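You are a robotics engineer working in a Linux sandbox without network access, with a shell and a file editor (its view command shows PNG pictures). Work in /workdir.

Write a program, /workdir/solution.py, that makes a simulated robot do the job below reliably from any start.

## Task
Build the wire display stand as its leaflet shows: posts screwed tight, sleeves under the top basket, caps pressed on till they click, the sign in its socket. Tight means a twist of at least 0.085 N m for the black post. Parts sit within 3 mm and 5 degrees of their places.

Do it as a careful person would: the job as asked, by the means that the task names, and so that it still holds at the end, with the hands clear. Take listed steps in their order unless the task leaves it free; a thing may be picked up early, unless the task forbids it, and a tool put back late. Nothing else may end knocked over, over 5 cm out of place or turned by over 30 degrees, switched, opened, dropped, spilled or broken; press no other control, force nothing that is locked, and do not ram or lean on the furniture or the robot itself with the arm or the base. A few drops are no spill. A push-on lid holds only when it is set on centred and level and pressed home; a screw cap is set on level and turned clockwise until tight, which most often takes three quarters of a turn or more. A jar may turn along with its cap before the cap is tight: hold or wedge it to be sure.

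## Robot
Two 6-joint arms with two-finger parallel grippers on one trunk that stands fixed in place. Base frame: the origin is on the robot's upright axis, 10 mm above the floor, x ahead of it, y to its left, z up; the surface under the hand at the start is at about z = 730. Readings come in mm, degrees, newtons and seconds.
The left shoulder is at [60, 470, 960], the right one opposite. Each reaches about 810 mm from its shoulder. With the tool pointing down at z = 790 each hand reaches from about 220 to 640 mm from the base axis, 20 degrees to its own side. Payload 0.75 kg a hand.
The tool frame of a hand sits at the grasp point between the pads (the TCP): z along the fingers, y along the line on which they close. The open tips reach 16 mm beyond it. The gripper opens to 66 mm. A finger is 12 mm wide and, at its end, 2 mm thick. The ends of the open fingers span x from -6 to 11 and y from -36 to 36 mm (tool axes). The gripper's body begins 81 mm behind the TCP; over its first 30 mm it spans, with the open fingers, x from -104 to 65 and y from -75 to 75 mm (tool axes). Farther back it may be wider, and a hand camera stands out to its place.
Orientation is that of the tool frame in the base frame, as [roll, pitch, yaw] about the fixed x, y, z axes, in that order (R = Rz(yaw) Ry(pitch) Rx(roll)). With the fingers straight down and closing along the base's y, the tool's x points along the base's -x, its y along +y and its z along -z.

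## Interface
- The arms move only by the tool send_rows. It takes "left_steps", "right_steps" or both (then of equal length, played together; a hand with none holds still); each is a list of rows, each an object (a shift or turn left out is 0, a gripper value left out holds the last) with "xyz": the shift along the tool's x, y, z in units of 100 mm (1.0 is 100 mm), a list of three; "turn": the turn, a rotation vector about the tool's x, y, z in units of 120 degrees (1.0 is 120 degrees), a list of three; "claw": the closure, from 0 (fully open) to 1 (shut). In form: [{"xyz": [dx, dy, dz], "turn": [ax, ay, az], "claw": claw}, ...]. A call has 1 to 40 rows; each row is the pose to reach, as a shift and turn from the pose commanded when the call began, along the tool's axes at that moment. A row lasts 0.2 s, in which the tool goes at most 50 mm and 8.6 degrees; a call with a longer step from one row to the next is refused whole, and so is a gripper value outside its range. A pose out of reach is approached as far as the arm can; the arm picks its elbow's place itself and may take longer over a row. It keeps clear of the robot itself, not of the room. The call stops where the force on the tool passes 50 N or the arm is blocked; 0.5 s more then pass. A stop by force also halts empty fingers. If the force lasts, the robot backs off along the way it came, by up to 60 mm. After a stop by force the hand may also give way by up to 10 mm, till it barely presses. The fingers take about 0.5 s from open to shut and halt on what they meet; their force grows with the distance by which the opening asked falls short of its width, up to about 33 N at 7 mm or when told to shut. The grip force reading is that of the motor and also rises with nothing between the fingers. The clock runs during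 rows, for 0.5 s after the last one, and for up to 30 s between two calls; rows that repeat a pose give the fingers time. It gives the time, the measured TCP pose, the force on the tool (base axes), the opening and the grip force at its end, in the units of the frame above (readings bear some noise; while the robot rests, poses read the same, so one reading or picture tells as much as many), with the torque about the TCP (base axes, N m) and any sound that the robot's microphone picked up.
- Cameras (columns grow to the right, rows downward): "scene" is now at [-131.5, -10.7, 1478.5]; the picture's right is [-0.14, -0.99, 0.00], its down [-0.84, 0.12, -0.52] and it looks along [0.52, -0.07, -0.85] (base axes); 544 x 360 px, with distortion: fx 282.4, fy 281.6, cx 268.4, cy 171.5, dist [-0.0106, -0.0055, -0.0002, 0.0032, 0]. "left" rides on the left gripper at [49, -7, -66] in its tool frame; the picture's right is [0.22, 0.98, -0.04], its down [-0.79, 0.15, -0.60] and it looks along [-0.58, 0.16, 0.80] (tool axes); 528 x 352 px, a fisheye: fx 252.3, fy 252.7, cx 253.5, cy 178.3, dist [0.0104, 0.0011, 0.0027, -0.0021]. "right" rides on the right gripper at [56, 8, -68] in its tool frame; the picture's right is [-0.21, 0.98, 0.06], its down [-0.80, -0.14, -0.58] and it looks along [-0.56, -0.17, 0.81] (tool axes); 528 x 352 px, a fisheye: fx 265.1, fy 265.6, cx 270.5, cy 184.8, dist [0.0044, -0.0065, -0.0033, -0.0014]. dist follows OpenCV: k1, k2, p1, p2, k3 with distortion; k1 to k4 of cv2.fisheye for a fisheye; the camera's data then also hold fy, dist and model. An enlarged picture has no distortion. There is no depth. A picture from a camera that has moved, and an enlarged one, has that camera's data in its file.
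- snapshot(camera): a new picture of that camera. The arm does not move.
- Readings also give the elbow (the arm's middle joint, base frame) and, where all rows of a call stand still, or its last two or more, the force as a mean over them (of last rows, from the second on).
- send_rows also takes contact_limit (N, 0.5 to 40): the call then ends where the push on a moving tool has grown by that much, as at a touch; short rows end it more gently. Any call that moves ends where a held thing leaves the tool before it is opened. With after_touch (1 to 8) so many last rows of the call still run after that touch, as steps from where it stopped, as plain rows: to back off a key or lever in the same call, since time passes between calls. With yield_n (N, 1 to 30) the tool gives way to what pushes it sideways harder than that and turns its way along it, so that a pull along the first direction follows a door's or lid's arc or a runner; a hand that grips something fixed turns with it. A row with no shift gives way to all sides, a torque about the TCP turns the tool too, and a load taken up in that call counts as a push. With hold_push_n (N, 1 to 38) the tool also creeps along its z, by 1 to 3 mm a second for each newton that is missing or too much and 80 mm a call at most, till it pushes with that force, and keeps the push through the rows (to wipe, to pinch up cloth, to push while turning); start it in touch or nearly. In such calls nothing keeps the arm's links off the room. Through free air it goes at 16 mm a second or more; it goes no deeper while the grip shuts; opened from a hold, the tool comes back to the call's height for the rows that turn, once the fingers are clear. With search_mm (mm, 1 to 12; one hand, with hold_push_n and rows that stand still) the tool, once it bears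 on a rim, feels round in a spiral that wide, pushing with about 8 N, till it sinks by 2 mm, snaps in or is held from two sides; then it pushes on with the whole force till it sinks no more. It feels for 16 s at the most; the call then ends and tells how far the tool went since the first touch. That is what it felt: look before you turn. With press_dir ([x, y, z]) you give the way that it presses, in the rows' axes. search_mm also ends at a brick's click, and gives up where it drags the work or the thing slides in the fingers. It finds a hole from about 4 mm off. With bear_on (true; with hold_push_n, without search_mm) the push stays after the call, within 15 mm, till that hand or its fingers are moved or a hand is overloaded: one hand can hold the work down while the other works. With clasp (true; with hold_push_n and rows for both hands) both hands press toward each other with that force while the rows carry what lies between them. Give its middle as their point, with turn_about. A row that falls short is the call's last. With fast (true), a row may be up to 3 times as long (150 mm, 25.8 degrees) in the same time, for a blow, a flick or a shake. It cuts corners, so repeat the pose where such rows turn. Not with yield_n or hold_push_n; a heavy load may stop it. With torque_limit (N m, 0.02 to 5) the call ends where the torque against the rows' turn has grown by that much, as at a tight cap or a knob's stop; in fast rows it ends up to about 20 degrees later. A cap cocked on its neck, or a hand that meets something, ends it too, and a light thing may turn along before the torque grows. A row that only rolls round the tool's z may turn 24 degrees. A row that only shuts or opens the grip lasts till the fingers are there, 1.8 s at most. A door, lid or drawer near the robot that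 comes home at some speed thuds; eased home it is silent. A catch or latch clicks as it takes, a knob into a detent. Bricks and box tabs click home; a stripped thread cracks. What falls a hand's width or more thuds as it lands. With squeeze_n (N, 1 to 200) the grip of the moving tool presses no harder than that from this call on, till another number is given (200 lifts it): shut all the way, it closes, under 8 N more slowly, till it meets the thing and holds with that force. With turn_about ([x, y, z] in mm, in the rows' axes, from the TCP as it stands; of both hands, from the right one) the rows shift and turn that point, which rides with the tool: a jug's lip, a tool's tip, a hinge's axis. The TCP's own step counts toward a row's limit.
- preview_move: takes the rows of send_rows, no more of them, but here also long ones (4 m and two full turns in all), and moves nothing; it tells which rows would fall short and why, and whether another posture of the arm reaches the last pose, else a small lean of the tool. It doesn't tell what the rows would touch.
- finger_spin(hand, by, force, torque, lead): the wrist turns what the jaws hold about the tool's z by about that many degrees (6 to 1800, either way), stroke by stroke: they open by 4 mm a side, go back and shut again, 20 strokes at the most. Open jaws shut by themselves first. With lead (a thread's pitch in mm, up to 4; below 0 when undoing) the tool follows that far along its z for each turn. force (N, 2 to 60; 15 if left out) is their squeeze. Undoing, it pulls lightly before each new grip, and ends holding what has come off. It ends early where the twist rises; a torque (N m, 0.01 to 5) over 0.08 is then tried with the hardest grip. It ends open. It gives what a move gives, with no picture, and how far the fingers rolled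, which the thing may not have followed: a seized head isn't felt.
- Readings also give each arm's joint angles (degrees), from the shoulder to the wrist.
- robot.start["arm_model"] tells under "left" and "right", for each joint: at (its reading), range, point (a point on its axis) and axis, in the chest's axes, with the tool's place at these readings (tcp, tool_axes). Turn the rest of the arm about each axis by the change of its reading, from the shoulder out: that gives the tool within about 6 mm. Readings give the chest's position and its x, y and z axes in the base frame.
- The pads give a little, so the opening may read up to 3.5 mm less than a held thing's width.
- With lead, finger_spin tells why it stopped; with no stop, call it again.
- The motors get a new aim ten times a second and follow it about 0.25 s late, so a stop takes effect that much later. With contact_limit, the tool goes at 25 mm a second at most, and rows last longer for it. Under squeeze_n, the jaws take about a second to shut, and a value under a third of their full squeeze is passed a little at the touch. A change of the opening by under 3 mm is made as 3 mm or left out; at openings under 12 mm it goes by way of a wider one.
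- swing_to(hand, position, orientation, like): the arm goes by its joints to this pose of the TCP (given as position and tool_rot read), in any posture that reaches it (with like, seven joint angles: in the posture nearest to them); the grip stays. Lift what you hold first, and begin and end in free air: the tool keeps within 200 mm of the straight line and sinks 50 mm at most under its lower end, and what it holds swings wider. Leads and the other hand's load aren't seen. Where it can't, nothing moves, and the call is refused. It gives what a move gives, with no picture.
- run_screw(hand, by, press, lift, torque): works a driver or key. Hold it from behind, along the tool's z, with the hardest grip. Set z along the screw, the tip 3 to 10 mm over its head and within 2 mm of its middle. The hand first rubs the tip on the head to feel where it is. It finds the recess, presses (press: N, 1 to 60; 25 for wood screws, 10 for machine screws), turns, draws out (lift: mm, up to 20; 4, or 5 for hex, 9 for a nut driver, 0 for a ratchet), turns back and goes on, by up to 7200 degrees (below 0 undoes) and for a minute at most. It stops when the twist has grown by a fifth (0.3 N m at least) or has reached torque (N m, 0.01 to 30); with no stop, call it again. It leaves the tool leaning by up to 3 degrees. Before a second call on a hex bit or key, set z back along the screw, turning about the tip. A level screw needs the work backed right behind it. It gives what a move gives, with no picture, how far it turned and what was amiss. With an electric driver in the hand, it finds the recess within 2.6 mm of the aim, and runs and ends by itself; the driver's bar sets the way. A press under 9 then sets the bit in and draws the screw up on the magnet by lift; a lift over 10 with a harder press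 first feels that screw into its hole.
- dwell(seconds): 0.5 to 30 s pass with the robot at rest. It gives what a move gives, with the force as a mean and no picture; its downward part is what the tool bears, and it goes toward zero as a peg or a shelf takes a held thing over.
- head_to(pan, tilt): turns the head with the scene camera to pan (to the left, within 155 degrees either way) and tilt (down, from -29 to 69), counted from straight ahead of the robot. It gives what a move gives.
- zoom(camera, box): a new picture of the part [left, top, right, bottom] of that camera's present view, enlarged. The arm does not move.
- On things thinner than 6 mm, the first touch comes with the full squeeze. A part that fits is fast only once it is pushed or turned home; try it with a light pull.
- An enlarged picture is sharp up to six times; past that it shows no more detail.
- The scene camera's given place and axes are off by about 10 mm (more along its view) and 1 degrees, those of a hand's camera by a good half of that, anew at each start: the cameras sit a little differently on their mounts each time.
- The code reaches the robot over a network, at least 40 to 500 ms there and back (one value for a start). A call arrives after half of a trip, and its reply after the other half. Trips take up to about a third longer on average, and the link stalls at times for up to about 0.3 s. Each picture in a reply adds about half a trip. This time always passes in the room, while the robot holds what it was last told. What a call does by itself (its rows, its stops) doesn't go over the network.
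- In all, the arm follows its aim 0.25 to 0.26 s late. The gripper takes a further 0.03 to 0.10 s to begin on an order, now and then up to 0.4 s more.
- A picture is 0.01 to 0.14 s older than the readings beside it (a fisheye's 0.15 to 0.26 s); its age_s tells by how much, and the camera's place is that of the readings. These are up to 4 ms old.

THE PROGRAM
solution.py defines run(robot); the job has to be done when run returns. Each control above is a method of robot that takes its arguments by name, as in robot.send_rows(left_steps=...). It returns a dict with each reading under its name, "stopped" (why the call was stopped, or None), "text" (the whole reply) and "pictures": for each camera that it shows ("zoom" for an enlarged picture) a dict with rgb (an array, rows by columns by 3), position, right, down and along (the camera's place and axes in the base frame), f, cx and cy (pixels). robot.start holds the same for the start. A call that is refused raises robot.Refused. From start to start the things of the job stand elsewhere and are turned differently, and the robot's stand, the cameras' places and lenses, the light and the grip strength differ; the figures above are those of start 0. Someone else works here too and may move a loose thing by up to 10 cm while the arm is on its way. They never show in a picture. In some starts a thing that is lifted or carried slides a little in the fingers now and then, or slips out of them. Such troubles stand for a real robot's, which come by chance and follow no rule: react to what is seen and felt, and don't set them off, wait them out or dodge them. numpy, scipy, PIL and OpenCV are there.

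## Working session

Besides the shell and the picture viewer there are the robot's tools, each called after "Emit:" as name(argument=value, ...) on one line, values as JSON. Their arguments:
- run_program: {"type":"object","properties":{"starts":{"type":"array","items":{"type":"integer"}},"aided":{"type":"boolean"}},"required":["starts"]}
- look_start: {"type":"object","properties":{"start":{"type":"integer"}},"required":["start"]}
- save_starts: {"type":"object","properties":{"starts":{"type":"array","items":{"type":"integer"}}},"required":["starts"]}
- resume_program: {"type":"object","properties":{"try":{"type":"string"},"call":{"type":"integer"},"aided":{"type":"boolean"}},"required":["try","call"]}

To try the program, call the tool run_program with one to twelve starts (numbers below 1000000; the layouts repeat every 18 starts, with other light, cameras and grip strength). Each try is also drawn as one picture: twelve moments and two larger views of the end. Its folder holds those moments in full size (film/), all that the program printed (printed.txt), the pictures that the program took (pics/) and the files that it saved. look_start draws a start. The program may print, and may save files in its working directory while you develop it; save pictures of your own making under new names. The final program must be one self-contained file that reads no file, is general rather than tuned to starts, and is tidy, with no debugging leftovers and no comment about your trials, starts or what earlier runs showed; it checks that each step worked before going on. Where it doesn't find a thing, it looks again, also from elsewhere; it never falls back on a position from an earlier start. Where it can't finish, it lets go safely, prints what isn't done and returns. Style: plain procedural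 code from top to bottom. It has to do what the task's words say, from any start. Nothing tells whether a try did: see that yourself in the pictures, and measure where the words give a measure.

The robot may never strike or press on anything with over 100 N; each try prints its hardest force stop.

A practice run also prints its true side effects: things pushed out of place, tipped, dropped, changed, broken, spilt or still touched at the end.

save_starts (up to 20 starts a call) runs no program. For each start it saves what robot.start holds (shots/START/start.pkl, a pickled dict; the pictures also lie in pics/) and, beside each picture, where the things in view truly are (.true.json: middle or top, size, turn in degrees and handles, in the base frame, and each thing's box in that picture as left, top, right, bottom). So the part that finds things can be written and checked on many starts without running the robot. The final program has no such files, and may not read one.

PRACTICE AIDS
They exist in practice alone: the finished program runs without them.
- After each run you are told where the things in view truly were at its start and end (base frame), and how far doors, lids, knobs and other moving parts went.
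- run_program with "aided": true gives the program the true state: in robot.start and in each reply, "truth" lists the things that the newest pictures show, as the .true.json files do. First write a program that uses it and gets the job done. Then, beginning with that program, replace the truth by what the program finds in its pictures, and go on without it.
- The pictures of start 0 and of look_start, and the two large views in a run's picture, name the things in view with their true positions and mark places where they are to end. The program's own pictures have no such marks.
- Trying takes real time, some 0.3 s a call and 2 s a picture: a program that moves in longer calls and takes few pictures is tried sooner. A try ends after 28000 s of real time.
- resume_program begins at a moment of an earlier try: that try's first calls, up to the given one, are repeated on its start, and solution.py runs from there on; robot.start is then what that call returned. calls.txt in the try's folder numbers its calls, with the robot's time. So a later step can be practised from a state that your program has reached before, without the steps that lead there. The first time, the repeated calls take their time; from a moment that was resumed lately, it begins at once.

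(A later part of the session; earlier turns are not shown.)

```bash
cd /workdir && sed -n 900,1330p solution.py
```

```text
    contour = np.concatenate(pieces, axis=1)
    pixels, out, _ = contour_pixels(pic, *contour)
    keep = (contour[0, :, 2] > 15) & np.all((pixels > 4) & (pixels < np.array(hidden.shape[::-1]) - 5), axis=1)
    return contour[:, keep & (sample(hidden, pixels + 2 * out) < 100) & (sample(hidden, pixels - out) < 100)]


def find_edges(pic, image, points, tangents, normals, reach, contrast=0.03):
    """For each contour point, the plane through the camera and the nearest edge, and that edge's strength.

    In an image with one channel an edge is a rise outward; with more channels it is any change.
    """
    pixels, out, gain = contour_pixels(pic, points, tangents, normals)
    steps = np.arange(-np.ceil(reach) - 1.5, np.ceil(reach) + 1.6, 0.5)
    profile = sample(image, pixels[:, None] + steps[:, None] * out[:, None])
    rise = (profile[:, 4:] + profile[:, 3:-1] - profile[:, 1:-3] - profile[:, :-4]) / 3
    rise = length(rise) if rise.ndim == 3 else rise
    before, here, after = rise[:, :-2], rise[:, 1:-1], rise[:, 2:]
    peak = (here >= before) & (here > after) & (here > contrast)
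    best = np.argmax(peak * np.sqrt(np.abs(here)) * np.exp(-0.5 * (steps[3:-3] / (0.8 * reach)) ** 2), axis=1)
    row = np.arange(len(points))
    a, b, c = before[row, best], here[row, best], after[row, best]
    offset = steps[3:-3][best] + 0.25 * np.clip((a - c) / np.minimum(a - 2 * b + c, -1e-9), -1, 1)
    planes = unit(np.cross(rays(pic, pixels + offset[:, None] * out), tangents))
    planes *= (np.sign(np.sum(planes * normals, axis=1)) * gain)[:, None]
    return planes, peak[row, best] * np.clip(b / (3 * contrast), 0, 1)


def fit_shape(pic, image, shape, frame, doubt, reaches, hidden=None, start=None):
    """Move a shape from its expected pose (frame, in the camera's) till its contours lie on the image's edges.

    doubt is the covariance of that pose: turns, then shifts, in the shape's own axes. Returns the pose
    found, what the picture alone tells of it (an inverse covariance), and how many points found their edge.
    """
    expected, frame = frame, frame if start is None else start
    trust = np.linalg.inv(doubt)
    blur = max(0.5, pic["f"] / length(frame[:3, 3]) * 0.12)
    for turn, reach in enumerate(reaches):
        if turn in (0, len(reaches) - 2):
            points, tangents, normals = visible_outline(pic, shape, frame, pic["hidden"] if hidden is None else hidden)
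            if len(points) < 10:
                return {"pose": expected, "told": np.zeros((6, 6)), "share": 0.0, "count": 0}
            local = apply(inverse(frame), points), tangents @ frame[:3, :3], normals @ frame[:3, :3]
        planes, found = find_edges(pic, image, apply(frame, local[0]), local[1] @ frame[:3, :3].T,
                                   local[2] @ frame[:3, :3].T, max(reach, 3 * blur))
        swell = 0.0
        for spread in np.maximum(reach * np.array([0.7, 0.4, 0.25]), blur):
            error = np.sum(planes * apply(frame, local[0]), axis=1) + swell
            weight = found / (1 + (error / spread) ** 2) ** 2 / (1 + 4 * spread ** 2)
            turned = planes @ frame[:3, :3]
            slopes = np.hstack([np.radians(np.cross(local[0], turned)), turned, np.ones((len(error), 1))])
            told, pull = slopes.T @ (slopes * weight[:, None]), slopes.T @ (weight * error)
            told[6, 6] += 2.0 / blur ** 2
            change = inverse(expected) @ frame
            pull += np.append(trust @ np.append(vector_of(change[:3, :3]), change[:3, 3]), 2.0 / blur ** 2 * swell)
            step = -np.linalg.solve(told + np.pad(trust, (0, 1)), pull)
            frame = frame @ pose(rot_of(step[:3]), step[3:6])
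            swell += step[6]
    good = found * (np.abs(np.sum(planes * apply(frame, local[0]), axis=1) + swell) < 1.6 * blur)
    return {"pose": frame, "told": told[:6, :6] - np.outer(told[:6, 6], told[6, :6]) / told[6, 6],
            "share": good.mean(), "count": good.sum()}


def motion_in(frame):
    """The matrix that carries a small turn and shift over into the axes of the given frame."""
    back = frame[:3, :3].T
    return np.block([[back, np.zeros((3, 3))], [back @ np.radians(np.cross(np.eye(3), frame[:3, 3])).T, back]])


def doubt_of(degrees, millimetres, frame=np.eye(4)):
    """Covariance of a thing's pose from turns and shifts of the axes in which it has the given frame."""
    return motion_in(frame) * np.append(np.broadcast_to(degrees, 3), np.broadcast_to(millimetres, 3)) ** 2.0 @ motion_in(frame).T


def paint_share(pic, points, hidden):
    """The share of these points, in the camera's frame, that show red or pink; those that are hidden count half."""
    pixels = project(pic, points)
    return np.where(sample(hidden, pixels, 255) < 100, is_red(sample(tints(pic), pixels), 0.3), 0.5).mean(-1)


def search_shape(pic, image, shape, paint, frame, doubt, hidden):
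    """Among poses that the doubt allows, the one whose contours lie best on edges and whose paint best on red."""
    chance = np.random.default_rng(3)
    points, _, normals = visible_outline(pic, shape, frame, hidden if image.ndim == 2 else np.zeros_like(hidden))
    if len(points) < 10:
        return frame
    some = chance.permutation(len(points))[:160]
    gain = pic["f"] / np.median(length(points))
    points, normals = apply(inverse(frame), points[some]), normals[some] @ frame[:3, :3]
    slopes = np.hstack([np.radians(np.cross(points, normals)), normals])
    spread = np.sqrt(np.mean(np.sum(slopes @ doubt * slopes, axis=1)))
    root, best = np.linalg.cholesky(doubt), np.zeros((20, 6))
    for width in 1.2 * 0.5 ** np.arange(max(1, np.log2(spread / 0.12))):
        gap = np.clip(0.35 * width * spread, 1.5 / gain, 2.5 + 1.5 / gain)
        smooth = cv2.GaussianBlur(image, (0, 0), 0.6 * gap * gain)
        draws = np.vstack([best, np.repeat(best, 30, axis=0) + width * chance.normal(size=(600, 6))])
        frames = frame @ pose(rot_of((draws @ root.T)[:, :3]), (draws @ root.T)[:, 3:])
        outer, inner = (project(pic, apply(frames, points + side * gap * normals)) for side in (1, -1))
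        rise = sample(smooth, outer) - sample(smooth, inner)
        strength = np.tanh((length(rise) if rise.ndim == 3 else 2 * rise) / 0.6)
        scores = np.where(sample(hidden, inner, 255) < 100, strength, 0.2).mean(-1) - 0.004 * np.sum(draws ** 2, axis=1)
        if len(paint):
            scores += 0.7 * paint_share(pic, apply(frames, paint), hidden)
        best = draws[np.argsort(-scores)[:20]]
    return frames[np.argmax(scores)]


def search_level(pic, rods, frame, reach, swing, hidden):
    """The pose in a frame's plane, within a reach and a swing of it, that best lays a shelf's level wires on dark lines."""
    level, size, turns = rods[rods[:, 2] == rods[:, 5]], 135 + reach, np.arange(-swing, swing + 0.1, 0.75)
    cells = grid(*[np.arange(-size, size + 1)] * 2).reshape(2 * size + 1, -1, 2)
    image = np.where(hidden, np.nan, tints(pic).max(-1))
    scores = np.zeros((len(turns), 2 * reach + 1, 2 * reach + 1), np.float32)
    for height in np.unique(level[:, 2]):
        plan = sample(image, project(pic, apply(frame, np.insert(cells, 2, height, axis=-1))), np.nan)
        for score, turn in zip(scores, turns):
            turned = cv2.warpAffine(plan, cv2.getRotationMatrix2D((size, size), -turn, 1.0), plan.shape)
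            for axis in (0, 1):
                wires = level[(level[:, 2] == height) & (level[:, axis] != level[:, 3 + axis])]
                if len(wires):
                    dark = sum(np.tanh(np.nan_to_num(np.roll(turned, side, 1 - axis) - turned) / 0.2) for side in (3, -3))
                    sums = np.cumsum(dark, axis)
                    for sign, ends in ((-1, wires[:, :2]), (1, wires[:, 3:5])):
                        for i, j in np.round(ends).astype(int) + size - reach:
                            score += sign * sums[i:i + 2 * reach + 1, j:j + 2 * reach + 1]
    turn, x, y = np.unravel_index(scores.argmax(), scores.shape)
    return frame @ pose(rot_z(turns[turn])) @ shift([x - reach, y - reach, 0])


def covered_by(job, pic, things):
    """Mask of the pixels that the hand's fingers or these things take up."""
    mask = np.zeros_like(pic["hidden"])
    for thing in things:
        mask |= silhouette(pic, shape_of(job, thing["kind"]), inverse(pic["pose"]) @ thing["pose"])
    return pic["hidden"] | cv2.dilate(mask, disc(2 + pic["f"] / 250))


def measure(job, pic, thing, doubt):
    """Fit a thing to a picture near where it is thought to be, leaving out what stands in front of it.

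    The base is fitted together with the black parts that are fast on it.
    """
    def distance(one):
        return length(outer_points(job, one).mean(0) - pic["pose"][:3, 3]) - 100 * (one["state"] == "held")

    rods, lines = shape_of(job, thing["kind"])
    joined = [part for part in things_of(job, "post", "basket") if part["state"] == "fitted" and thing is job["base"]]
    for part in joined:
        rods = np.vstack([rods, moved(inverse(thing["pose"]) @ part["pose"], rods_of(job, part["kind"]))])
    in_front = [other for other in things_of(job, "basket", *WANTED) if not any(other is one for one in joined + [thing])
                and other["state"] != "lost" and distance(other) < distance(thing) + 150 * (thing["kind"] not in WANTED)]
    hidden = covered_by(job, pic, in_front)
    image = tints(pic) if thing["kind"] in WANTED else tints(pic).max(-1)
    frame = inverse(pic["pose"]) @ thing["pose"]
    paint = np.reshape([points * job["scale"] for points, face in PAINT.get(thing["kind"], [])
                        if frame[:3, :3] @ face @ unit(apply(frame, points.mean(0))) < -0.25], (-1, 3))
    edge_on = thing["kind"] == "sign" and not len(paint)
    if edge_on:
        rods, lines = shape_of(job, "plate")
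        if job[pic["hand"]]["load"] is thing and abs(inverse(frame)[1, 3]) < 9:
            hidden &= ~silhouette(pic, shape_of(job, "ridge"), frame)
    starts = [search_shape(pic, image, (rods, lines), paint, frame, doubt, hidden)]
    if thing["kind"] not in WANTED:
        starts.append(frame)
        if doubt[3, 3] > 12 and (thing is job["base"] or thing["state"] != "fitted"):
            starts.append(search_level(pic, rods_of(job, thing["kind"]), starts[0], 30, 6, hidden))
    fits = [fit_shape(pic, image, (rods, lines), frame, doubt, (6, 4, 2.5, 1.5, 1.5), hidden, start) for start in starts]
    fit = fits[np.argmax([fit["share"] - handicap for fit, handicap in zip(fits, (0.0, 0.02, 0.05))])]
    if thing["kind"] == "sign" and not edge_on and paint_share(pic, apply(fit["pose"], paint), hidden) < 0.5:
        fit["share"] = 0.0
    return dict(fit, pose=pic["pose"] @ fit["pose"], sure=not edge_on)


# ---------------------------------------------------------------- looking

CLEAR_SIGHT = unit([-0.37, 0.0, 0.93])      # from the camera, in the tool's axes: past the fingertips
PARKED = np.array([30.0, -30.0, 130.0, 0.0, 55.0, 0.0])


def park(job, hand):
    """Draw an arm back from the table, rolling the hand if its load needs the room."""
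    now = true_joints(job, hand)
    if np.abs(now - PARKED)[:5].max() > 8:
        q = PARKED + np.outer(np.arange(-120, 121, 30), np.eye(6)[5])
        room = np.minimum(free_room(job, hand, q, hand_balls(job, hand), obstacles(job)), 60)
        ahead = arm_balls(hand, q, hand_balls(job, hand))[..., 0].max(-1) * bool(job[hand]["load"])
        travel(job, hand, q[np.argmax(room - np.abs(q[:, 5]) / 10 - ahead / 10)])


def viewpoints(job, hand, target, distances, rolls=(0,), margin=22.0, ignore=()):
    """Joint angles from which a hand's camera has the target in clear sight, and the camera's places there."""
    heading, tilt, roll, distance = grid(np.arange(-60, 61, 15), np.arange(-20, 61, 10), rolls, distances).T
    rots = tool_rot(bearing(hand, target) + heading, tilt, roll)
    cameras = target - distance[:, None] * (rots @ CLEAR_SIGHT)
    q = joints_for(hand, pose(rots, cameras - rots @ job[hand]["mount"][:3, 3]))
    good = (np.abs(q[:, 4]) > 12) & (q[:, 2] < 142)
    q, cameras = q[good], cameras[good]
    good = free_room(job, hand, q, hand_balls(job, hand), obstacles(job)) > margin
    if job["surveyed"]:
        sight = target + unit(cameras - target)[:, None] * np.arange(30.0, min(distances), 8.0)[:, None]
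        seen = good & (ball_gaps(np.insert(sight, 3, 0.0, axis=-1), obstacles(job, ignore)).min(-1) > 8)
        good = seen if seen.any() else good
    return q[good], cameras[good]


def variety(job, shape):
    """Extra costs by chance, so that a step that is tried again goes another way."""
    return min(job["attempt"], 2) * job["chance"].uniform(size=shape)


def askance_cost(cameras, things):
    """How much a sign among these things shows only its edge to cameras at these places."""
    return sum(10 * np.maximum(0.6 - np.abs(unit(apply(inverse(thing["pose"]), cameras) - 50 * UP)[:, 1]), 0)
               for thing in things if thing["kind"] == "sign")


def face(job, hand, target, distances=(200, 250, 300, 360, 440), avoid=(), things=()):
    """Turn a hand's camera on a point, from steeply above if it can, and from elsewhere than the places to avoid."""
    q, cameras = viewpoints(job, hand, target, distances, (-60, 0, 60), ignore=things)
    if not len(q):
        raise Trouble("the %s hand finds no place to look from" % hand)
    cost = length(cameras - target) / 100 - 4 * unit(cameras - target)[:, 2] + length(q - true_joints(job, hand)) / 120
    cost += askance_cost(cameras, things) + variety(job, len(q))
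    for place in avoid:
        cost += 4 * np.exp(-length(unit(cameras - target) - unit(place - target)) ** 2 / 0.15)
    travel(job, hand, q[np.argmin(cost)])
    return cameras[np.argmin(cost)]


def search_shelf(pic, rods, frames, hidden, blurs):
    """Among guessed poses (in the camera's frame) and their offspring, the one that lays the rods best on dark lines."""
    chance = np.random.default_rng(1)
    seen = (hidden == 0).astype(np.float32)
    dark = np.clip(0.9 - tints(pic).max(-1), 0, 1) * seen
    for blur in blurs:
        points = points_along(rods[(rods[:, 6] > 1.5) | (blur < 4)], max(12.0, 2.2 * blur))
        sigma = blur * pic["f"] / np.median(length(frames[:, :3, 3]))
        fine, wide = (cv2.GaussianBlur(dark, (0, 0), s) / (cv2.GaussianBlur(seen, (0, 0), s) + 1e-3) for s in (sigma, 3 * sigma))
        lines = (fine - wide) * seen
        scores = np.concatenate([sample(lines, project(pic, apply(some, points[:, :3])), 0) @ (points[:, 3] * points[:, 4])
                                 for some in np.array_split(frames, 1 + len(frames) // 2000)])
        best = frames[np.argsort(-scores)[:40]]
        parents = np.repeat(best, 30, axis=0)
        noise = chance.normal(size=(len(parents), 7)) * blur
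        frames = np.vstack([best, shift(0.5 * noise[:, :3] + 1.5 * noise[:, 3:4] * unit(parents[:, :3, 3]))
                            @ parents @ pose(rot_of(noise[:, 4:] * [0.3, 0.3, 0.35]))])
    return best[0]


def fit_shelf(job, pic, kind, frame, reaches=(5, 3, 2, 1.5, 1.5), hidden=None, freedom=1.0):
    doubt = doubt_of((5 * freedom, 5 * freedom, 5), (20, 20, 20 * freedom))
    return fit_shape(pic, tints(pic).max(-1), shape_of(job, kind), frame, doubt, reaches, hidden)


def shelves_in(job, pic):
    """Search a whole picture for the two wire shelves and tell the base from the basket."""
    x, y, yaw = grid(np.arange(340, 740, 9), np.arange(-330, 330, 9), np.arange(-180, 0, 7.5)).T
    guesses = inverse(pic["pose"]) @ pose(rot_z(yaw), np.stack([x, y, np.full_like(x, job["table"] + 9)], -1))
    hidden, found = cv2.dilate(pic["hidden"], disc(10)), []
    for _ in range(2):
        frame = search_shelf(pic, rods_of(job, "basket"), guesses, hidden, (7, 6, 5, 4, 3, 2.5, 2, 1.5))
        found.append({"basket": fit_shelf(job, pic, "basket", frame),
                      "base": fit_shelf(job, pic, "base", frame @ shift(-UP * SHELF_HEIGHT * job["scale"]))})
        corners = project(pic, apply(frame, np.vstack([CORNERS * 1.1, CORNERS * 1.1 + 24 * UP])))
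        cv2.fillConvexPoly(hidden, cv2.convexHull(corners.astype(np.int32)), 255)
    pairs = [{"base": first["base"], "basket": second["basket"]} for first, second in (found, found[::-1])]
    return max(pairs, key=lambda pair: pair["base"]["share"] + pair["basket"]["share"])


# ---------------------------------------------------------------- finding out how arms and cameras truly stand
#
# The unknowns are, for each arm, 18 joint errors and its camera's turn and shift; then the kit's scale,
# the table's height, and x, y and yaw of the base and of the basket.

ARM_DOUBT = np.array([1.5, 1.5, 1.5, 3, 3, 3, 0.001, 0.1, 0.1, 0.3, 0.3, 0.3] + [0.08] * 6 + [0.6] * 3 + [5.0] * 3)
FIRST_DOUBT = np.concatenate([ARM_DOUBT, ARM_DOUBT, [0.03, 12.0], np.full(6, 200.0)])
FIRST_UNKNOWN = {"left": 0, "right": 24, "scale": 48, "table": 49, "base": 50, "basket": 53}


def use_unknowns(job, unknowns):
    job.update(unknowns=unknowns, scale=unknowns[FIRST_UNKNOWN["scale"]], table=unknowns[FIRST_UNKNOWN["table"]])
    for hand in HANDS:
        own = unknowns[FIRST_UNKNOWN[hand]:][:24]
        job[hand].update(errors=own[:18], mount=job[hand]["told_mount"] @ pose(rot_of(own[18:21]), own[21:]))
    for kind in ("base", "basket"):
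        x, y, yaw = unknowns[FIRST_UNKNOWN[kind]:][:3]
        job[kind]["pose"] = pose(rot_z(yaw), [x, y, job["table"]])


def sighting_slopes(job, hand, kind, q, gravity, way):
    """The camera's pose, and how each unknown turns and shifts a shelf's seen pose against its supposed one."""
    tool, points, axes = chain(hand, q + joint_errors(job[hand]["errors"], gravity, way))
    camera, place = tool @ job[hand]["mount"], job[kind]["pose"][:3, 3]
    by_joint = np.hstack([axes, np.radians(np.cross(axes, place - points))]).T
    own_axes = camera[:3, :3]
    slopes = np.zeros((6, len(FIRST_DOUBT)))
    slopes[:, FIRST_UNKNOWN[hand]:][:, :24] = np.hstack([
        by_joint, by_joint * gravity, by_joint * way,
        np.vstack([own_axes, np.radians(np.cross(own_axes.T, place - camera[:3, 3])).T]),
        np.vstack([np.zeros((3, 3)), own_axes])])
    slopes[3:, FIRST_UNKNOWN["scale"]] = (place - camera[:3, 3]) / job["scale"]
    slopes[5, FIRST_UNKNOWN["table"]] = -1.0
    slopes[[3, 4, 2], FIRST_UNKNOWN[kind] + np.arange(3)] = -1.0
    return camera, slopes


def solve_unknowns(job, first_guess, sightings):
    """Fit the unknowns to all sightings of the shelves. Returns their covariance."""
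    for loose in (100.0, 30.0, 10.0, 5.0, 4.0, 4.0):
        normal = np.diag(FIRST_DOUBT ** -2.0)
        pull = normal @ (job["unknowns"] - first_guess)
        for pic, kind, fit, scale in sightings:
            camera, slopes = sighting_slopes(job, pic["hand"], kind, pic["q"], pic["gravity"], pic["way"])
            seen = camera @ pose(fit["pose"][:3, :3], fit["pose"][:3, 3] * job["scale"] / scale)
            error = np.roll(pose_gap(seen, job[kind]["pose"]), 3)
            to_world = np.kron(np.eye(2), seen[:3, :3])
            doubt = 4 * np.linalg.inv(fit["told"] + 1e-4 * np.eye(6)) + doubt_of(0.08, 0.35)
            weight = to_world @ np.linalg.inv(doubt * (9 if pic.get("model") == "fisheye" else 1)) @ to_world.T
            weight /= 1 + error @ weight @ error / loose ** 2
            normal += slopes.T @ weight @ slopes
            pull += slopes.T @ weight @ error
        use_unknowns(job, job["unknowns"] - np.linalg.solve(normal, pull))
    return np.linalg.inv(normal)


def find_shelves(job):
    """Look over the table till base and basket are both found. Returns those first sightings."""
    places, lead = [], None
    for hand, y in (("left", 40), ("left", -90), ("left", 160), ("right", 0), ("right", 120), ("right", -140)):
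        park(job, OTHER[hand])
        places.append(face(job, hand, np.array([520.0, lead or y, job["table"]]), (380, 430, 480), places))
        pic = take_picture(job, hand)
        job["views"].append(pic)
        fits = shelves_in(job, pic)
        good = [fit for fit in fits.values() if fit["share"] > 0.62 and fit["count"] > 120]
        lead = (pic["pose"] @ good[0]["pose"])[1, 3] if good else None
        if len(good) == 2:
            for kind, fit in fits.items():
                if yaw_of(pic["pose"] @ fit["pose"]) > 0:
                    fit.update(fit_shelf(job, pic, kind, fit["pose"] @ pose(rot_z(180.0))))
                seen = pic["pose"] @ fit["pose"]
                job["unknowns"][FIRST_UNKNOWN[kind]:][:3] = seen[0, 3], seen[1, 3], yaw_of(seen)
            use_unknowns(job, job["unknowns"])
            return [(pic, kind, fit, job["scale"]) for kind, fit in fits.items()]
    raise Trouble("the base and the basket are not to be seen")


def calibrate(job):
    """Look at the shelves from the poses that are least well known, till both arms' errors are found."""
    for hand in HANDS:
        swing(job, hand, PARKED)
    sightings = find_shelves(job)
    first_guess = job["unknowns"].copy()
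    doubt = solve_unknowns(job, first_guess, sightings)
    chance = job["chance"]
    for hand in HANDS:
        park(job, OTHER[hand])
        good_views, before = 0, len(sightings)
        for view in range(20):
            kind = ("basket", "base")[view % 2]
            options = viewpoints(job, hand, job[kind]["pose"][:3, 3], (250, 290, 340, 390), np.arange(-120, 121, 40),
                                 max(45.0 - view, 33.0) if good_views < 4 else 22.0)[0]
            options = chance.permutation(options[np.abs(options[:, 3]) < 70])[:40 if len(sightings) > before else 2]
            if not len(options):
                continue
            slopes = np.array([sighting_slopes(job, hand, kind, q, gravity_torques(hand, q), np.sign(q - job[hand]["q"]))[1]
                               for q in options]) / np.array([0.15] * 3 + [0.5] * 3)[:, None]
            gains = np.linalg.slogdet(np.eye(6) + slopes @ doubt @ np.swapaxes(slopes, 1, 2))[1]
            travel(job, hand, options[np.argmax(gains)])
            job["views"].append(take_picture(job, hand))
            pic = take_picture(job, hand, outer_points(job, job[kind]), 135 if good_views < 3 else 100)
            before = len(sightings)
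            for shelf in ("base", "basket"):
                slopes = sighting_slopes(job, hand, shelf, pic["q"], pic["gravity"], pic["way"])[1]
                spread = 2 * slopes @ doubt @ slopes.T + doubt_of(0.3, 1.5)
                noise = chance.multivariate_normal(np.zeros(6), spread, 3000)
                frame = job[shelf]["pose"]
                guesses = inverse(pic["pose"]) @ pose(rot_of(noise[:, :3]) @ frame[:3, :3], frame[:3, 3] + noise[:, 3:])
                blurs = (6, 5, 4, 3, 2, 1.5) if np.trace(spread[3:, 3:]) > 50 else (2.5, 1.5)
                fit = fit_shelf(job, pic, shelf, search_shelf(pic, rods_of(job, shelf), guesses, pic["hidden"], blurs))
                if fit["share"] > 0.7 and fit["count"] > 250:
                    sightings.append((pic, shelf, fit, job["scale"]))
            doubt = solve_unknowns(job, first_guess, sightings)
            good_views += len(sightings) > before
            if good_views == 10:
                break
        if good_views < 6:
            raise Trouble("the %s camera does not see the shelves well enough" % hand)


# ---------------------------------------------------------------- finding the parts

CELL = 3.0
PLAN = np.stack(np.meshgrid(np.arange(240, 870, CELL), np.arange(-620, 620, CELL), indexing="ij"), -1)
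BLUE, GREY, RED, DARK = range(4)
BOARD_TOP = 4.0
HOLDER_TOP = 33.0


def colour_masks(job, pic):
    """Where a picture is blue, grey, red and dark. Grey things look warmer on the cork board; a later attempt allows for more."""
    if "masks" not in pic:
        red, green, blue = np.moveaxis(np.log(tints(pic)), -1, 0)
        grey = (red - blue > 0.16) & (red - blue < 0.69 + 0.13 * (job["attempt"] % 3 == 2)) & (green > -0.45)
        pic["masks"] = np.uint8(255) * np.stack([(np.abs(red - blue) < 0.13) & (np.abs(green) < 0.5), grey,
                                                 is_red(tints(pic), 0.4), green < -0.8], -1)
    return pic["masks"]


def plan_view(job, views, height, in_front=(), aslant=False):
    """For each cell of the plan at this height, the share of the views that show each colour there."""
    points = np.insert(PLAN, 2, job["table"] + height, axis=-1).astype(np.float32)
    total, weights = 0.0, 0.0
    for pic in views:
        pixels, sight = pixels_of(pic, points), pic["pose"][:3, 3] - points
        past_side_table = apply(inverse(job["corner"]), points + sight * (160 - height) / sight[..., 2:])[..., 1] > -20
        weight = (sample(covered_by(job, pic, in_front), pixels, 255) == 0) * past_side_table * (300 / length(sight)) ** 2
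        weight *= 2 * unit(sight)[..., 0] ** 2 if aslant else 1
        total, weights = total + sample(colour_masks(job, pic), pixels) * weight[..., None], weights + weight
    return (total / 255 / (weights[..., None] + 0.2)).astype(np.float32)


def on_plan(layer, points):
    return sample(layer.astype(np.float32), (points[..., 1::-1] - PLAN[0, 0, ::-1]) / CELL, 0)


def blurred(layer, radius):
    kernel = disc(radius / CELL).astype(np.float32)
    return cv2.filter2D(layer.astype(np.float32), -1, kernel / kernel.sum())


def patches(mask):
```

```bash
cd /workdir && sed -n 1560,2005p solution.py
```

```text
    return "tongue" if thing["kind"] == "sign" and abs(tool[:3, 1] @ thing["pose"][:3, 0]) > 0.7 else thing["kind"]


def pads_of(kind):
    return np.array([2.5, 0.0, PAD_DEPTH[kind]])


def holds_of(job, kind):
    """The poses that a thing may have in the tool's frame, and how awkward each is."""
    if kind in ROUND:
        ways = grid((0,), (0,), (0,), np.arange(-60, 61, 4))
    elif kind == "sign":
        ways = grid((0, -19, 19, -38, 38), (0,), (0,), np.arange(-56, 57, 4))
    elif kind == "tongue":
        ways = grid((0,), (0,), (90,), np.ravel(np.outer((-1, 1), np.arange(54, 139, 6))))
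    elif kind == "base":
        ways = np.vstack([grid((x,), (y,), np.arange(0, 360, 15), np.arange(-48, 49, 6)) for x, y, _ in CORNERS])
    else:
        ways = np.vstack([grid(xs, (y,), headings, np.arange(-52, 53, 4))
                          for xs, y, headings in (((-110, 110), 0, (90, 270)), ((0,), -60, (0, 180)))])
    x, _, heading, tilt = ways.T
    tools = pose(tool_rot(heading, tilt), np.insert(ways[:, :2], 2, GRASP_HEIGHT[kind], axis=1) * job["scale"])
    holds = shift(pads_of(kind)) @ inverse(tools)
    return holds, (kind == "sign") * (x / 25) ** 2 + (kind == "base") * np.maximum(holds[:, 0, 3] / 60 + 0.7, 0) ** 2


def twins_of(kind, step=5):
    """The turns that leave a thing as it was."""
    return pose(rot_z(np.arange(0, 360, step if kind in ROUND else 360 if kind in ("base", "basket") else 180)))


def posture_cost(q):
    """How badly a posture suits fine work: a low shoulder, a stretched elbow, a straight wrist, a rolled forearm or hand."""
    return (np.maximum(q[..., 1] - 60, 0) ** 2 / 60 + np.maximum(45 - q[..., 2], 0) ** 2 / 300
            + np.maximum(30 - np.abs(q[..., 4]), 0) ** 2 / 150 + (q[..., 3] / 55) ** 2 + (q[..., 5] / 170) ** 2)


def stance_costs(job, hand, kind, frames, holds, lift, prisms, least_gap=2.5):
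    """Cost of taking or leaving a thing at these poses in these holds; infinite where the arm cannot get there and up again."""
    tools = frames @ inverse(holds)
    costs = np.full(tools.shape[:-2], np.inf)
    tilt = 180 - tilt_of(tools)
    good = length(apply(tools, -HAND_LENGTH * UP) - SHOULDER[hand]) < length(UPPER_ARM) + FOREARM
    good &= tilt < (100 if kind == "tongue" else 62)
    q = joints_for(hand, np.stack([tools[good], shift(lift * UP) @ tools[good]], 1))
    reached = (np.ptp(q, axis=1).max(-1, initial=0) < 50) & (q[:, 0, 1] - job[hand]["errors"][1] < JOINT_HIGH[1] + 1)
    good[good], q = reached, q[reached]
    balls = arm_balls(hand, q, hand_balls(job, hand, OPENING[kind]))
    gap = ball_gaps(balls, [one for one in prisms if one[-1] > job["table"] + BOARD_TOP + 1]).min((1, 2), initial=100)
    over_table = (balls[:, 0, :, 2] - balls[:, 0, :, 3] + np.where(balls[:, 0, :, 3] < 8, 100, -2)) - job["table"]
    gap = np.minimum(gap, over_table.min(-1, initial=100)) - least_gap
    spare = SHOULDER_STRENGTH - gravity_torques(hand, q[:, 0], WEIGHT[kind], np.broadcast_to(holds, tools.shape)[good][:, :3, 3])[:, 1]
    strain = 3 * np.maximum(1 - spare, 0) ** 2
    sight = np.insert(np.linspace(job[hand]["mount"][:3, 3], pads_of(kind), 10)[1:7], 3, 7.0, axis=1)
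    strain += 1.5 * (ball_gaps(placed_balls(tools[good], sight), prisms).min(-1, initial=100) < 0)
    costs[good] = np.where(gap > 0, posture_cost(q).max(-1, initial=0) + strain + 60 / (np.abs(gap) + 4) ** 2, np.inf)
    return costs + (tilt / 45) ** 2 + (tilt / 48) ** 4 + 60 * tools[..., 2, 1] ** 2 * (kind in ROUND) * (tilt_of(frames) > 45)


def lift_of(job, kind, frames):
    """How far a thing has to go straight up from these poses to be free."""
    height = np.min(frames[..., 2, 3]) - job["table"]
    if kind == "basket" and height > 25 and np.min(length(frames[..., :2, 3] - job["work"][:2, 3])) < 60:
        return (STUD_FOOT + POST_LENGTH) * job["scale"] + LOOK_GAP - height
    return ENTRY[kind] + LOOK_GAP if height > 45 else LIFT[kind]


def hold_costs(job, hand, kind, frames, prisms, step=5):
    """For each twin of a thing at these poses and each hold on it, the cost of taking or leaving it there."""
    holds, awkward = holds_of(job, kind)
    if kind in ROUND and np.min(frames[..., 2, 3]) > job["table"] + 45:
        awkward = np.maximum(holds[:, 0, 2] + 0.25, 0) ** 2 * 6
    twins = frames[..., None, None, :, :] @ twins_of(kind, step)[:, None]
    return stance_costs(job, hand, kind, twins, holds, lift_of(job, kind, frames), prisms) + awkward


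def least_costs(job, kind, frames, prisms, step=5):
    """For each hand and each hold, the least cost of taking or leaving a thing at these poses."""
    return np.array([hold_costs(job, hand, kind, frames, prisms, step).min(-2) for hand in HANDS])


def seat_costs(job, kind, corner=None):
    return least_costs(job, kind, seat(job, kind, corner or 0), later_obstacles(job, kind, (), corner))


def plan_passing(job, kind, giver, holds, onward, prisms):
    """For each of the giver's holds, the cost of handing the sign over in the air, and both tools' poses.

    One that is held by its tongue is offered aslant, and may then be handed back.
    """
    taker, taken, lift = OTHER[giver], holds_of(job, "sign")[0], LIFT["sign"]
    after = onward[HANDS.index(taker)]
    if kind == "tongue":
        after = np.minimum(after, [way[0] for way in plan_passing(job, "sign", taker, taken, onward, prisms)])
    x, y, z, yaw, lean = grid((270, 340, 410), (-80, 0, 80), (130, 240, 310), np.arange(0, 360, 15),
                              (-48, -30, 30, 48) if kind == "tongue" else (0,)).T
    frames = pose(rot_z(yaw) @ rot_x(lean), np.stack([x, y, z + job["table"]], -1))
    frames = frames[ball_gaps(placed_balls(frames, thing_balls(job, "sign")), prisms).min(-1) > 25]
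    giving = stance_costs(job, giver, kind, frames[:, None], holds, lift, prisms, 15.0)
    frames, giving = frames[np.isfinite(giving).any(1)], giving[np.isfinite(giving).any(1)]
    givers = placed_balls(inverse(holds), hand_balls(job, giver, OPENING[kind]))[:, :, None]
    best = [(np.inf, None, None)] * len(holds)
    for hold in np.flatnonzero(np.isfinite(after))[::1 + (kind == "tongue")]:
        for tool in twins_of("sign") @ inverse(taken[hold]):
            takers = np.vstack(placed_balls(shift(np.outer((-1, 0, 1), lift * UP)) @ tool, hand_balls(job, taker, OPENING["sign"])))
            gap = (length(givers[..., :3] - takers[:, :3]) - givers[..., 3] - takers[:, 3]).min((1, 2))
            if gap.max() > 8 and len(frames):
                costs = giving + stance_costs(job, taker, "sign", frames, inverse(tool), lift, prisms, 15.0)[:, None]
                total = np.where(gap > 8, costs.min(0) / 2 + after[hold] + PASSING_COST + 200 / gap ** 2, np.inf)
                best = [old if old[0] <= cost else (cost, frame @ inverse(given), frame @ tool)
                        for old, cost, frame, given in zip(best, total, frames[costs.argmin(0)], holds)]
    return best


def plan_fetch(job, thing, onward, prisms, may_pass=False):
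    """The cheapest way to get a thing in hand, given the onward cost of each hand and hold."""
    kind, plans = "tongue" if is_fallen_sign(thing) else thing["kind"], []
    holds = holds_of(job, kind)[0]
    first = [hold_costs(job, hand, kind, thing["pose"], prisms) for hand in HANDS]
    for passing in range(1 + may_pass):
        for side, hand in enumerate(HANDS):
            costs = first[side] + (np.inf if kind == "tongue" else onward[side])
            if passing and first[side].min() + 2 * PASSING_COST + onward.min() < min(plan["cost"] for plan in plans):
                some = np.isfinite(first[side].min(0))
                costs[:, some] = first[side][:, some] + [way[0] for way in plan_passing(job, kind, hand, holds[some], onward, prisms)]
            twin, hold = np.unravel_index(np.argmin(costs + variety(job, costs.shape)), costs.shape)
            plans.append({"cost": costs.min(), "hand": hand, "hold": (side, hold),
                          "tool": thing["pose"] @ twins_of(kind)[twin] @ inverse(holds[hold])})
    return min(plans, key=lambda plan: plan["cost"])


def off_board(job, points):
    """How far points lie outside the outline of the board."""
    return (np.abs(apply(inverse(job["board"]["pose"]), points)[..., :2]) - job["board"]["boxes"][0][1]).max(-1)


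def table_spots(job, kind, places, prisms):
    """Poses (from x, y, yaw) in which a thing stands firm on the table, or a small one on the board, and the room round each."""
    frames = pose(rot_z(places[:, 2]), np.insert(places[:, :2], 2, job["table"], axis=1))
    if kind in ROUND:
        outside = off_board(job, frames[:, :3, 3])
        frames = (shift(np.outer(outside < 0, BOARD_TOP * UP)) @ frames)[(outside > 17) | (outside < -14)]
        prisms = [one for one in prisms if one[-1] > job["table"] + BOARD_TOP + 1]
    feet = apply(inverse(job["corner"]) @ frames, CORNERS * job["scale"] * (kind not in ROUND))
    room = ball_gaps(placed_balls(frames, thing_balls(job, kind)), [one for one in prisms if one[-1] > job["table"] + 1])
    return frames, np.minimum(room.min(-1), feet[..., :2].min((1, 2)) - 6)


def lying_spots(job, kind, prisms):
    """Some poses in which a round part lies free on the table, those with more room first."""
    places, balls = grid(np.arange(310, 640, 14), np.arange(-400, 460, 14), np.arange(0, 360, 30)), thing_balls(job, kind)
    spots = table_spots(job, kind, places, prisms)[0] @ lying_pose(job, kind)
    prisms = [one for one in prisms if one[-1] > job["table"] + 1 + BOARD_TOP * (kind != "post")]
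    room = np.minimum(ball_gaps(placed_balls(spots, balls), prisms),
                      placed_balls(inverse(job["corner"]) @ spots, balls)[..., :2].min(-1) - 20).min(-1)
    spots, room = spots[room > 8], room[room > 8]
    return spots[np.argsort(job["chance"].random(len(room)) / np.minimum(room, 30) ** 2)[:300]]


def with_slack(kind, costs):
    """Costs of leaving a part, by hold, given that a short one may come down a little askew."""
    return ndimage.minimum_filter1d(costs, 1 + SLACK.get(kind, 0) // 2)


def plan_laying(job, part, now, later):
    """The cheapest way to lay a part that is upside down, or lies the wrong way round, with its top toward a hand.

    Where the hand has no room to turn it over, it is first carried elsewhere as it is.
    """
    def costs_at(frames, step):
        twins = frames[..., None, None, :, :] @ twins_of(kind, step)[:, None]
        return np.array([stance_costs(job, hand, kind, twins, holds, LIFT[kind], now) for hand in HANDS])

    kind, tilts = part["kind"], np.arange(-180, 180, 4)
    middle = -lying_pose(job, kind)[0, 3]
    heights = middle + (GRASP_HEIGHT[kind] * job["scale"] - middle) * np.clip(1.5 * np.cos(np.radians(tilts)), -1, 1)
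    holds = shift(pads_of(kind)) @ inverse(pose(tool_rot(0.0, tilts), np.outer(heights, UP)))
    lying = lying_spots(job, kind, later)
    upturned = lying[:60] @ inverse(lying_pose(job, kind)) @ pose(rot_x(180.0), 2 * middle * UP)
    laying = with_slack(kind, costs_at(lying, 180).min(2)) + least_costs(job, kind, lying, later, 180).min((0, 2))[:, None]
    carrying = costs_at(upturned, 30).min(2)
    carrying += (carrying + laying.min(1, keepdims=True)).min((0, 2))[:, None] + RELAY_COST
    leaving = np.concatenate([laying, carrying], 1)
    costs = costs_at(part["pose"], 5) + leaving.min(1, keepdims=True)
    side, twin, hold = np.unravel_index(np.argmin(costs + variety(job, costs.shape)), costs.shape)
    return {"cost": costs.min() + RELAY_COST, "hand": HANDS[side], "tool": part["pose"] @ twins_of(kind)[twin] @ inverse(holds[hold]),
            "spot": np.vstack([lying, upturned])[leaving[side, :, hold].argmin()]}


def plan_relay(job, thing, onward, reserved=()):
    """The cheapest way to bring a small part to a spot on the table from where it can go on, at worst by way of another."""
    kind, onward = thing["kind"], np.minimum(onward, 3 * RELAY_COST)
    now, later = obstacles(job, [thing]), later_obstacles(job, kind, [thing])
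    first, has_fallen = least_costs(job, kind, thing["pose"], now), tilt_of(thing["pose"]) > 45
    spots, room = table_spots(job, kind, grid(np.arange(290, 700, 14), np.arange(-400, 460, 14), (0,)), now + later + list(reserved))
    spots, costs = spots[room > 8], 250 / room[room > 8] ** 2
    crowded = np.maximum(40 - ball_gaps(np.insert(spots[:, :3, 3] + 130 * UP, 3, 60, axis=1), now + later), 0) / 30
    far = np.array([np.maximum(length(spots[:, :2, 3] - SHOULDER[hand][:2]) - 580, 0) ** 2 / 9000 for hand in HANDS])
    rough = costs + crowded + sum((far + np.minimum(leg.min(1), 50)[:, None]).min(0) for leg in (first, onward))
    order = np.argsort(rough - 0.5 * np.random.default_rng(0).gumbel(size=len(rough)))
    best = {"cost": np.inf}
    for some in np.array_split(order[:120], 4):
        if len(some) and best["cost"] > RELAY_COST + first.min():
            leaving = least_costs(job, kind, spots[some], later, 20) + onward[:, None]
            total = least_costs(job, kind, spots[some], now, 20) + (costs[some] + leaving.min((0, 2)))[:, None]
            total = with_slack(kind, total) if has_fallen else total
            plan = plan_fetch(job, thing, total.min(1), now)
            best = min(best, dict(plan, spot=spots[some[total.argmin(1)[plan["hold"]]]]), key=lambda plan: plan["cost"])
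    if has_fallen and best["cost"] > 6 * RELAY_COST:
        best = min(best, plan_laying(job, thing, now, now + later + list(reserved)), key=lambda plan: plan["cost"])
    return best


def plan_parking(job):
    """The cheapest way to lay the basket across the base, such that it can later be lifted out and set on the posts."""
    basket = job["basket"]
    turn, y = grid((-90, 90), (0, -10, -20)).T
    parkings = pose(rot_z(turn), np.outer(y, [0, 1, 0]) + UP * (SHELF_HEIGHT + 23.5) * job["scale"])
    now, spots = obstacles(job, [basket]), job["base"]["pose"] @ parkings
    leaving = least_costs(job, "basket", job["work"] @ parkings, later_obstacles(job, "basket")) + seat_costs(job, "basket")[:, None]
    total = least_costs(job, "basket", spots, now) + leaving.min((0, 2))[:, None]
    plan = plan_fetch(job, basket, total.min(1), now)
    return dict(plan, spot=spots[total.argmin(1)[plan["hold"]]])


def tugged(job, frames, corners, ways):
    """The poses that the base passes when a corner is drawn along a way: it turns such that its feet slide least."""
    feet, turns, path = CORNERS * job["scale"], np.linspace(-0.6, 0.6, 61), [frames]
    step = ways / 12
    for _ in range(12):
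        hitch = (path[-1] @ shift(feet[corners]))[:, :3, 3]
        swirl = np.radians(np.cross(UP, apply(path[-1], feet) - hitch[:, None]))
        turn = turns[length(unit(step)[:, None] + turns[:, None, None, None] * swirl).sum(-1).argmin(0)]
        path.append(pose(rot_z(turn * length(step)), hitch + step) @ shift(-hitch) @ path[-1])
    return np.stack(path, 1)


def off_work_place(job, frames):
    return length(apply(frames, CORNERS) - apply(job["work"], CORNERS)).max(-1)


def base_walks(job, prisms, first_costs):
    """Ways to walk the base to its work place, corner by corner, the best first: cost, corners, and the poses of each go."""
    feet = CORNERS * job["scale"]
    balls = np.vstack([thing_balls(job, "base"), placed_balls(job["parking"], thing_balls(job, "basket"))])
    balls, prisms = balls[length(balls[:, :2]) > 90], [one for one in prisms if one[-1] > job["table"] + 1]
    walks, whole = [(0.0, [], [job["base"]["pose"][None]])], []
    for go in range(6):
        which, corner, share, aside = grid(range(len(walks)), range(4), (0.25, 0.4, 0.55, 0.7, 0.85, 1.0), (-24, -12, 0, 12, 24)).T
        which, corner = which.astype(int), corner.astype(int)
        starts = np.array([walk[2][-1][-1] for walk in walks])[which]
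        hitch = (starts @ shift(feet[corner]))[:, :3, 3]
        ways = (rot_z(aside) @ (apply(job["work"], feet)[corner] - hitch)[..., None])[..., 0] * share[:, None] * [1, 1, 0]
        paths = tugged(job, starts, corner, ways)
        room = np.minimum(ball_gaps(placed_balls(paths[:, ::2], balls), prisms).min(-1),
                          (apply(inverse(job["corner"]) @ paths[:, ::2], feet)[..., 0].min(-1) - 3) / 1.3)
        room = np.maximum(room[:, 1:] + np.maximum(5 - room[:, :1], 0), 1e-3).min(1)
        reach = np.min([length(hitch[:, :2] - SHOULDER[hand][:2]) for hand in HANDS], axis=0)
        costs = (np.array([walk[0] for walk in walks])[which] + 1 + 0.6 * bool(go) + ((3 + length(ways) / 12) / room) ** 2
                 + (wrap(yaw_of(paths[:, -1]) - yaw_of(starts)) / 40) ** 2
                 + (np.maximum(reach - 560, 0) ** 2 / 3000 if go else first_costs[corner]))
        missing = off_work_place(job, paths[:, -1])
        order = np.argsort(costs + np.sqrt(missing) / 3)
        order = order[np.sort(np.unique(((which * 4 + corner) * 100 + share * 20)[order], return_index=True)[1])]
        longer = [(costs[k], walks[which[k]][1] + [corner[k]], walks[which[k]][2] + [paths[k]]) for k in order[:24]]
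        whole += [(cost + (missing[k] / 5) ** 2, corners, goes[1:]) for (cost, corners, goes), k in zip(longer, order)]
        walks = [walk for walk in longer if walk[0] + 1 < min(one[0] for one in whole)][:16]
        if not walks:
            break
    return sorted(whole, key=lambda walk: walk[0])


def plan_slide(job, prisms):
    """The next go of the base's walk, with the basket on it: the hand, its hold and the path; and the poses of the whole walk."""
    start = job["base"]["pose"]
    holds, awkward = holds_of(job, "base")
    first = least_costs(job, "base", start, prisms + thing_prisms(job, "basket", start @ job["parking"])).reshape(2, 4, -1)
    plans = []
    for cost, corners, goes in base_walks(job, prisms, first.min((0, 2)) / 2)[:12]:
        for hand, costs in zip(HANDS, first[:, corners[0]]):
            some = corners[0] * len(costs) + np.argsort(costs)[:80]
            later = [stance_costs(job, hand, "base", frame, holds[some], LIFT["base"], prisms + thing_prisms(job, "basket", frame @ job["parking"]))
                     for frame in goes[0][3::3]]
            along = inverse(start @ inverse(holds[some]))[:, 1, :3] @ unit(pose_gap(goes[0][-1], start, CORNERS[corners[0]])[:3])
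            total = cost + (np.sort(costs)[:80] + np.max(later, axis=0) + awkward[some]) / 2 - 0.5 * along ** 2
            hold = holds[some[np.argmin(total + variety(job, len(total)))]]
            plans.append({"cost": total.min(), "hand": hand, "tool": start @ inverse(hold), "path": goes[0], "walk": np.vstack(goes)})
    plan = min(plans, key=lambda plan: plan["cost"])
    return plan if plan["cost"] < 80 else dict(plan, cost=np.inf)


def upright_over(hand, frames):
    """The tool's pose with the fingers pointing down the z axis of these frames, at their origin."""
    return frames @ pose(tool_rot(bearing(hand, frames[..., :3, 3]) - yaw_of(frames), 0.0))


def upright_costs(job, base):
    """For each hand and each corner, the cost of standing upright over the post."""
    tops = np.stack([seat(job, "cap", corner, base) @ shift(28 * UP) for corner in range(4)])
    return np.nan_to_num([posture_cost(joints_for(hand, upright_over(hand, tops))) for hand in HANDS], nan=np.inf)


def choose_work_place(job, least_room):
    """Settle on the pose for the base at which all the parts are best put on. Tells whether there is one."""
    sign = things_of(job, "sign")[0]
    fixed = obstacles(job, things_of(job, "base", "basket", "sleeve", "cap"))
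    frames, room = table_spots(job, "base", grid(np.arange(330, 520, 6), np.arange(-280, 260, 6), np.arange(-115, -64, 5)), fixed)
    frames, room = frames[room > least_room], room[room > least_room]
    costs = upright_costs(job, frames).min(0).sum(0) + ((yaw_of(frames) + 90) / 25) ** 2 + 150 / room ** 2
    from_left = length(apply(frames, CORNERS * job["scale"])[..., :2] - SHOULDER["left"][:2])
    costs += np.sum(np.maximum(from_left - 640, 0) ** 2, axis=1) / 5000 + (frames[:, 1, 3] / 110) ** 2
    for part in things_of(job, "sleeve", "cap"):
        costs += 0.4 * np.all(np.abs(apply(inverse(frames), part["pose"][:3, 3])[:, :2]) < [135, 85], axis=1)
    choices = [(np.inf, None, None)]
    while costs.min(initial=np.inf) + 9 < min(choice[0] for choice in choices) and len(choices) < 30:
        job["work"], cost = frames[costs.argmin()], costs.min()
        costs[length(apply(frames, CORNERS) - apply(job["work"], CORNERS)).max(-1) < 16] = np.inf
        onward = seat_costs(job, "sign")
        cost += min(plan_fetch(job, sign, onward, later_obstacles(job, "sign", job["things"]))["cost"], onward.min() + 10 * PASSING_COST)
        if cost + 9 < min(choice[0] for choice in choices):
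            parking = plan_parking(job)
            job["parking"] = inverse(job["base"]["pose"]) @ parking["spot"]
            choices.append((cost + parking["cost"] / 4 + plan_slide(job, fixed)["cost"], job["work"], job["parking"]))
    cost, job["work"], job["parking"] = min(choices, key=lambda choice: choice[0])
    return cost < np.inf


def pairings(job, kind):
    """Share out the loose parts of a kind among the free corners: part, corner, and the cost of carrying it straight there."""
    parts, taken = in_state(things_of(job, kind), "loose"), [part["corner"] for part in in_state(things_of(job, kind), "fitted")]
    corners = [corner for corner in CORNER_ORDER if corner not in taken]
    if len(parts) < len(corners):
        raise Trouble("a %s is missing" % kind)
    first = [least_costs(job, kind, part["pose"], later_obstacles(job, kind, [part])) for part in parts]
    onward = [seat_costs(job, kind, corner) for corner in corners]
    costs = np.reshape([np.min(one + other) for one in first for other in onward], (len(parts), len(corners)))
    return [(parts[i], corners[j], costs[i, j]) for i, j in zip(*linear_sum_assignment(np.minimum(costs, 2 * RELAY_COST)))]


# ---------------------------------------------------------------- measuring things close to the hands

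def set_pose(job, thing, frame):
    """Note a thing's new pose; the parts that are on the base go along with it."""
    if thing is job["base"]:
        for part in job["things"]:
            if part["state"] in ("parked", "placed", "seated", "fitted") and part is not thing:
                part["pose"] = frame @ inverse(thing["pose"]) @ part["pose"]
        if thing["state"] == "fitted":
            job["work"] = frame
    thing["pose"] = frame


def unsettle(thing, degrees, millimetres, about=None):
    """Allow for a thing having turned and shifted a little, in its own axes or in the given ones."""
    thing["doubt"] = thing["doubt"] + doubt_of(degrees, millimetres, np.eye(4) if about is None else inverse(about) @ thing["pose"])


def is_good(fit):
    return fit["share"] > 0.42 and fit["count"] > 20


def fits_of(job, pics, thing):
    """Fit a thing to each picture. If one of them shows it badly, see whether it has slipped or been pushed."""
    tries, may_slide = [], thing["state"] == "held" and thing["kind"] == "post"
    if thing["state"] == "held":
        about = thing["pose"] @ inverse(thing["held"])
        sway, give = {"basket": (0.7, 4.0), "sign": (0.1, 0.3)}.get(thing["kind"], (0.7, 1.2))
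        levels = ((sway, 0.7, sway), 0.6), ((give, 5, give), (3, 0.7, 3)), ((give, 14, give), (8, 0.7, 8))
    else:
        about, levels = pics[0]["tool"], ((0.08, 0.5), (0.8, 2.5))
    for (degrees, millimetres), handicap, enough in zip(levels, (0.0, 0.12, 0.13 if may_slide else 0.24), (0.75, 0.72 if may_slide else 0.55, 0.0)):
        unsettle(thing, degrees, millimetres, about)
        if tries and thing["kind"] in WANTED and thing["state"] != "held":
            unsettle(thing, 8.0 if thing["kind"] in ("sleeve", "cap") else 2.0, 1.0)
        fits = [measure(job, pic, thing, thing["doubt"] + (j > 0) * doubt_of(0.25, 1.2, inverse(pic["pose"]) @ thing["pose"]))
                for j, pic in enumerate(pics)]
        known = ([fit["pose"] for fit in fits if fit["sure"] and is_good(fit)] + [thing["pose"]])[0]
        for fit in fits:
            fit["share"] *= fit["sure"] or abs(pose_gap(fit["pose"], known, SIGN_TOP * UP)[:3] @ known[:3, 2]) < 8
        tries.append((sum(fit["share"] for fit in fits) - handicap, fits, thing["doubt"]))
        if all(fit["share"] > enough or not fit["count"] for fit in fits) and any(map(is_good, fits)):
            break
    _, fits, thing["doubt"] = max(tries, key=lambda one: one[0])
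    return fits


def observe(job, pics, things):
    """Fit things to pictures; all cameras but the first may be a little off. Tells which things were seen."""
    cameras = [np.linalg.inv(doubt_of(0.25, 1.2)) * (1 if j else 1e4) for j in range(len(pics))]
    fits = [fits_of(job, pics, thing) for thing in things]
    normal = block_diag(*[np.linalg.inv(thing["doubt"]) for thing in things], *cameras)
    pull, seen = np.zeros(len(normal)), np.zeros(len(things), bool)
    for j, pic in enumerate(pics):
        for i, thing in enumerate(things):
            frame, fit = inverse(pic["pose"]) @ thing["pose"], fits[i][j]
            change = inverse(thing["pose"]) @ fit["pose"]
            if is_good(fit):
                slopes = np.zeros((6, len(normal)))
                slopes[:, 6 * i:][:, :6], slopes[:, 6 * (len(things) + j):][:, :6] = np.eye(6), -motion_in(frame)
                depth = np.append(ORIGIN, inverse(frame)[:3, 3]) * (0.015 if thing["kind"] in ("sleeve", "cap") else 0.004)
                told = np.linalg.inv(4 * np.linalg.inv(fit["told"] + 1e-4 * np.eye(6)) + doubt_of(0.03, 0.1) + np.outer(depth, depth))
                normal += slopes.T @ told @ slopes
                error = np.append(vector_of(change[:3, :3]), change[:3, 3])
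                pull += slopes.T @ told @ error
                seen[i] |= fit["sure"]
    doubt = np.linalg.inv(normal)
    frames = [thing["pose"] @ pose(rot_of(step[:3]), step[3:]) for thing, step in zip(things, (doubt @ pull).reshape(-1, 6))]
    for thing, frame in zip(things, frames):
        set_pose(job, thing, frame)
    for i, thing in enumerate(things):
        thing.update(pose=frames[i] if seen[i] else thing["pose"], doubt=doubt[6 * i:, 6 * i:][:6, :6])
        for hand in HANDS:
            if job[hand]["load"] is thing:
                thing["held"] = inverse(true_tool(job, hand)) @ thing["pose"]
    return seen


def carried(job, hand):
    """What a hand holds, with its pose brought up to date."""
    thing = job[hand]["load"]
    if thing:
        thing["pose"] = true_tool(job, hand) @ thing["held"]
    return thing


def look(job, hands, things, points):
    """Measure things in new pictures, enlarged round the given points; one that is missed may have moved with the others."""
    pics = [take_picture(job, hand, points) for hand in hands]
    for hand in HANDS:
        carried(job, hand)
    seen = observe(job, pics, things)
    return observe(job, pics, things) if seen.any() and not seen.all() else seen


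def close_distances(points):
    return np.array([130, 170, 220, 300]) + length(np.ptp(points, axis=0)) / 3


def inspect(job, hand, things, cameras):
    """Measure some things from a place that is not yet in the list of cameras. Tells whether all were seen."""
    points = np.vstack([outer_points(job, thing) for thing in things])
    set_grip(job, hand, FULL_OPENING)
    cameras.append(face(job, hand, points.mean(0), close_distances(points), cameras, things))
    return look(job, [hand], things, points).all()
```

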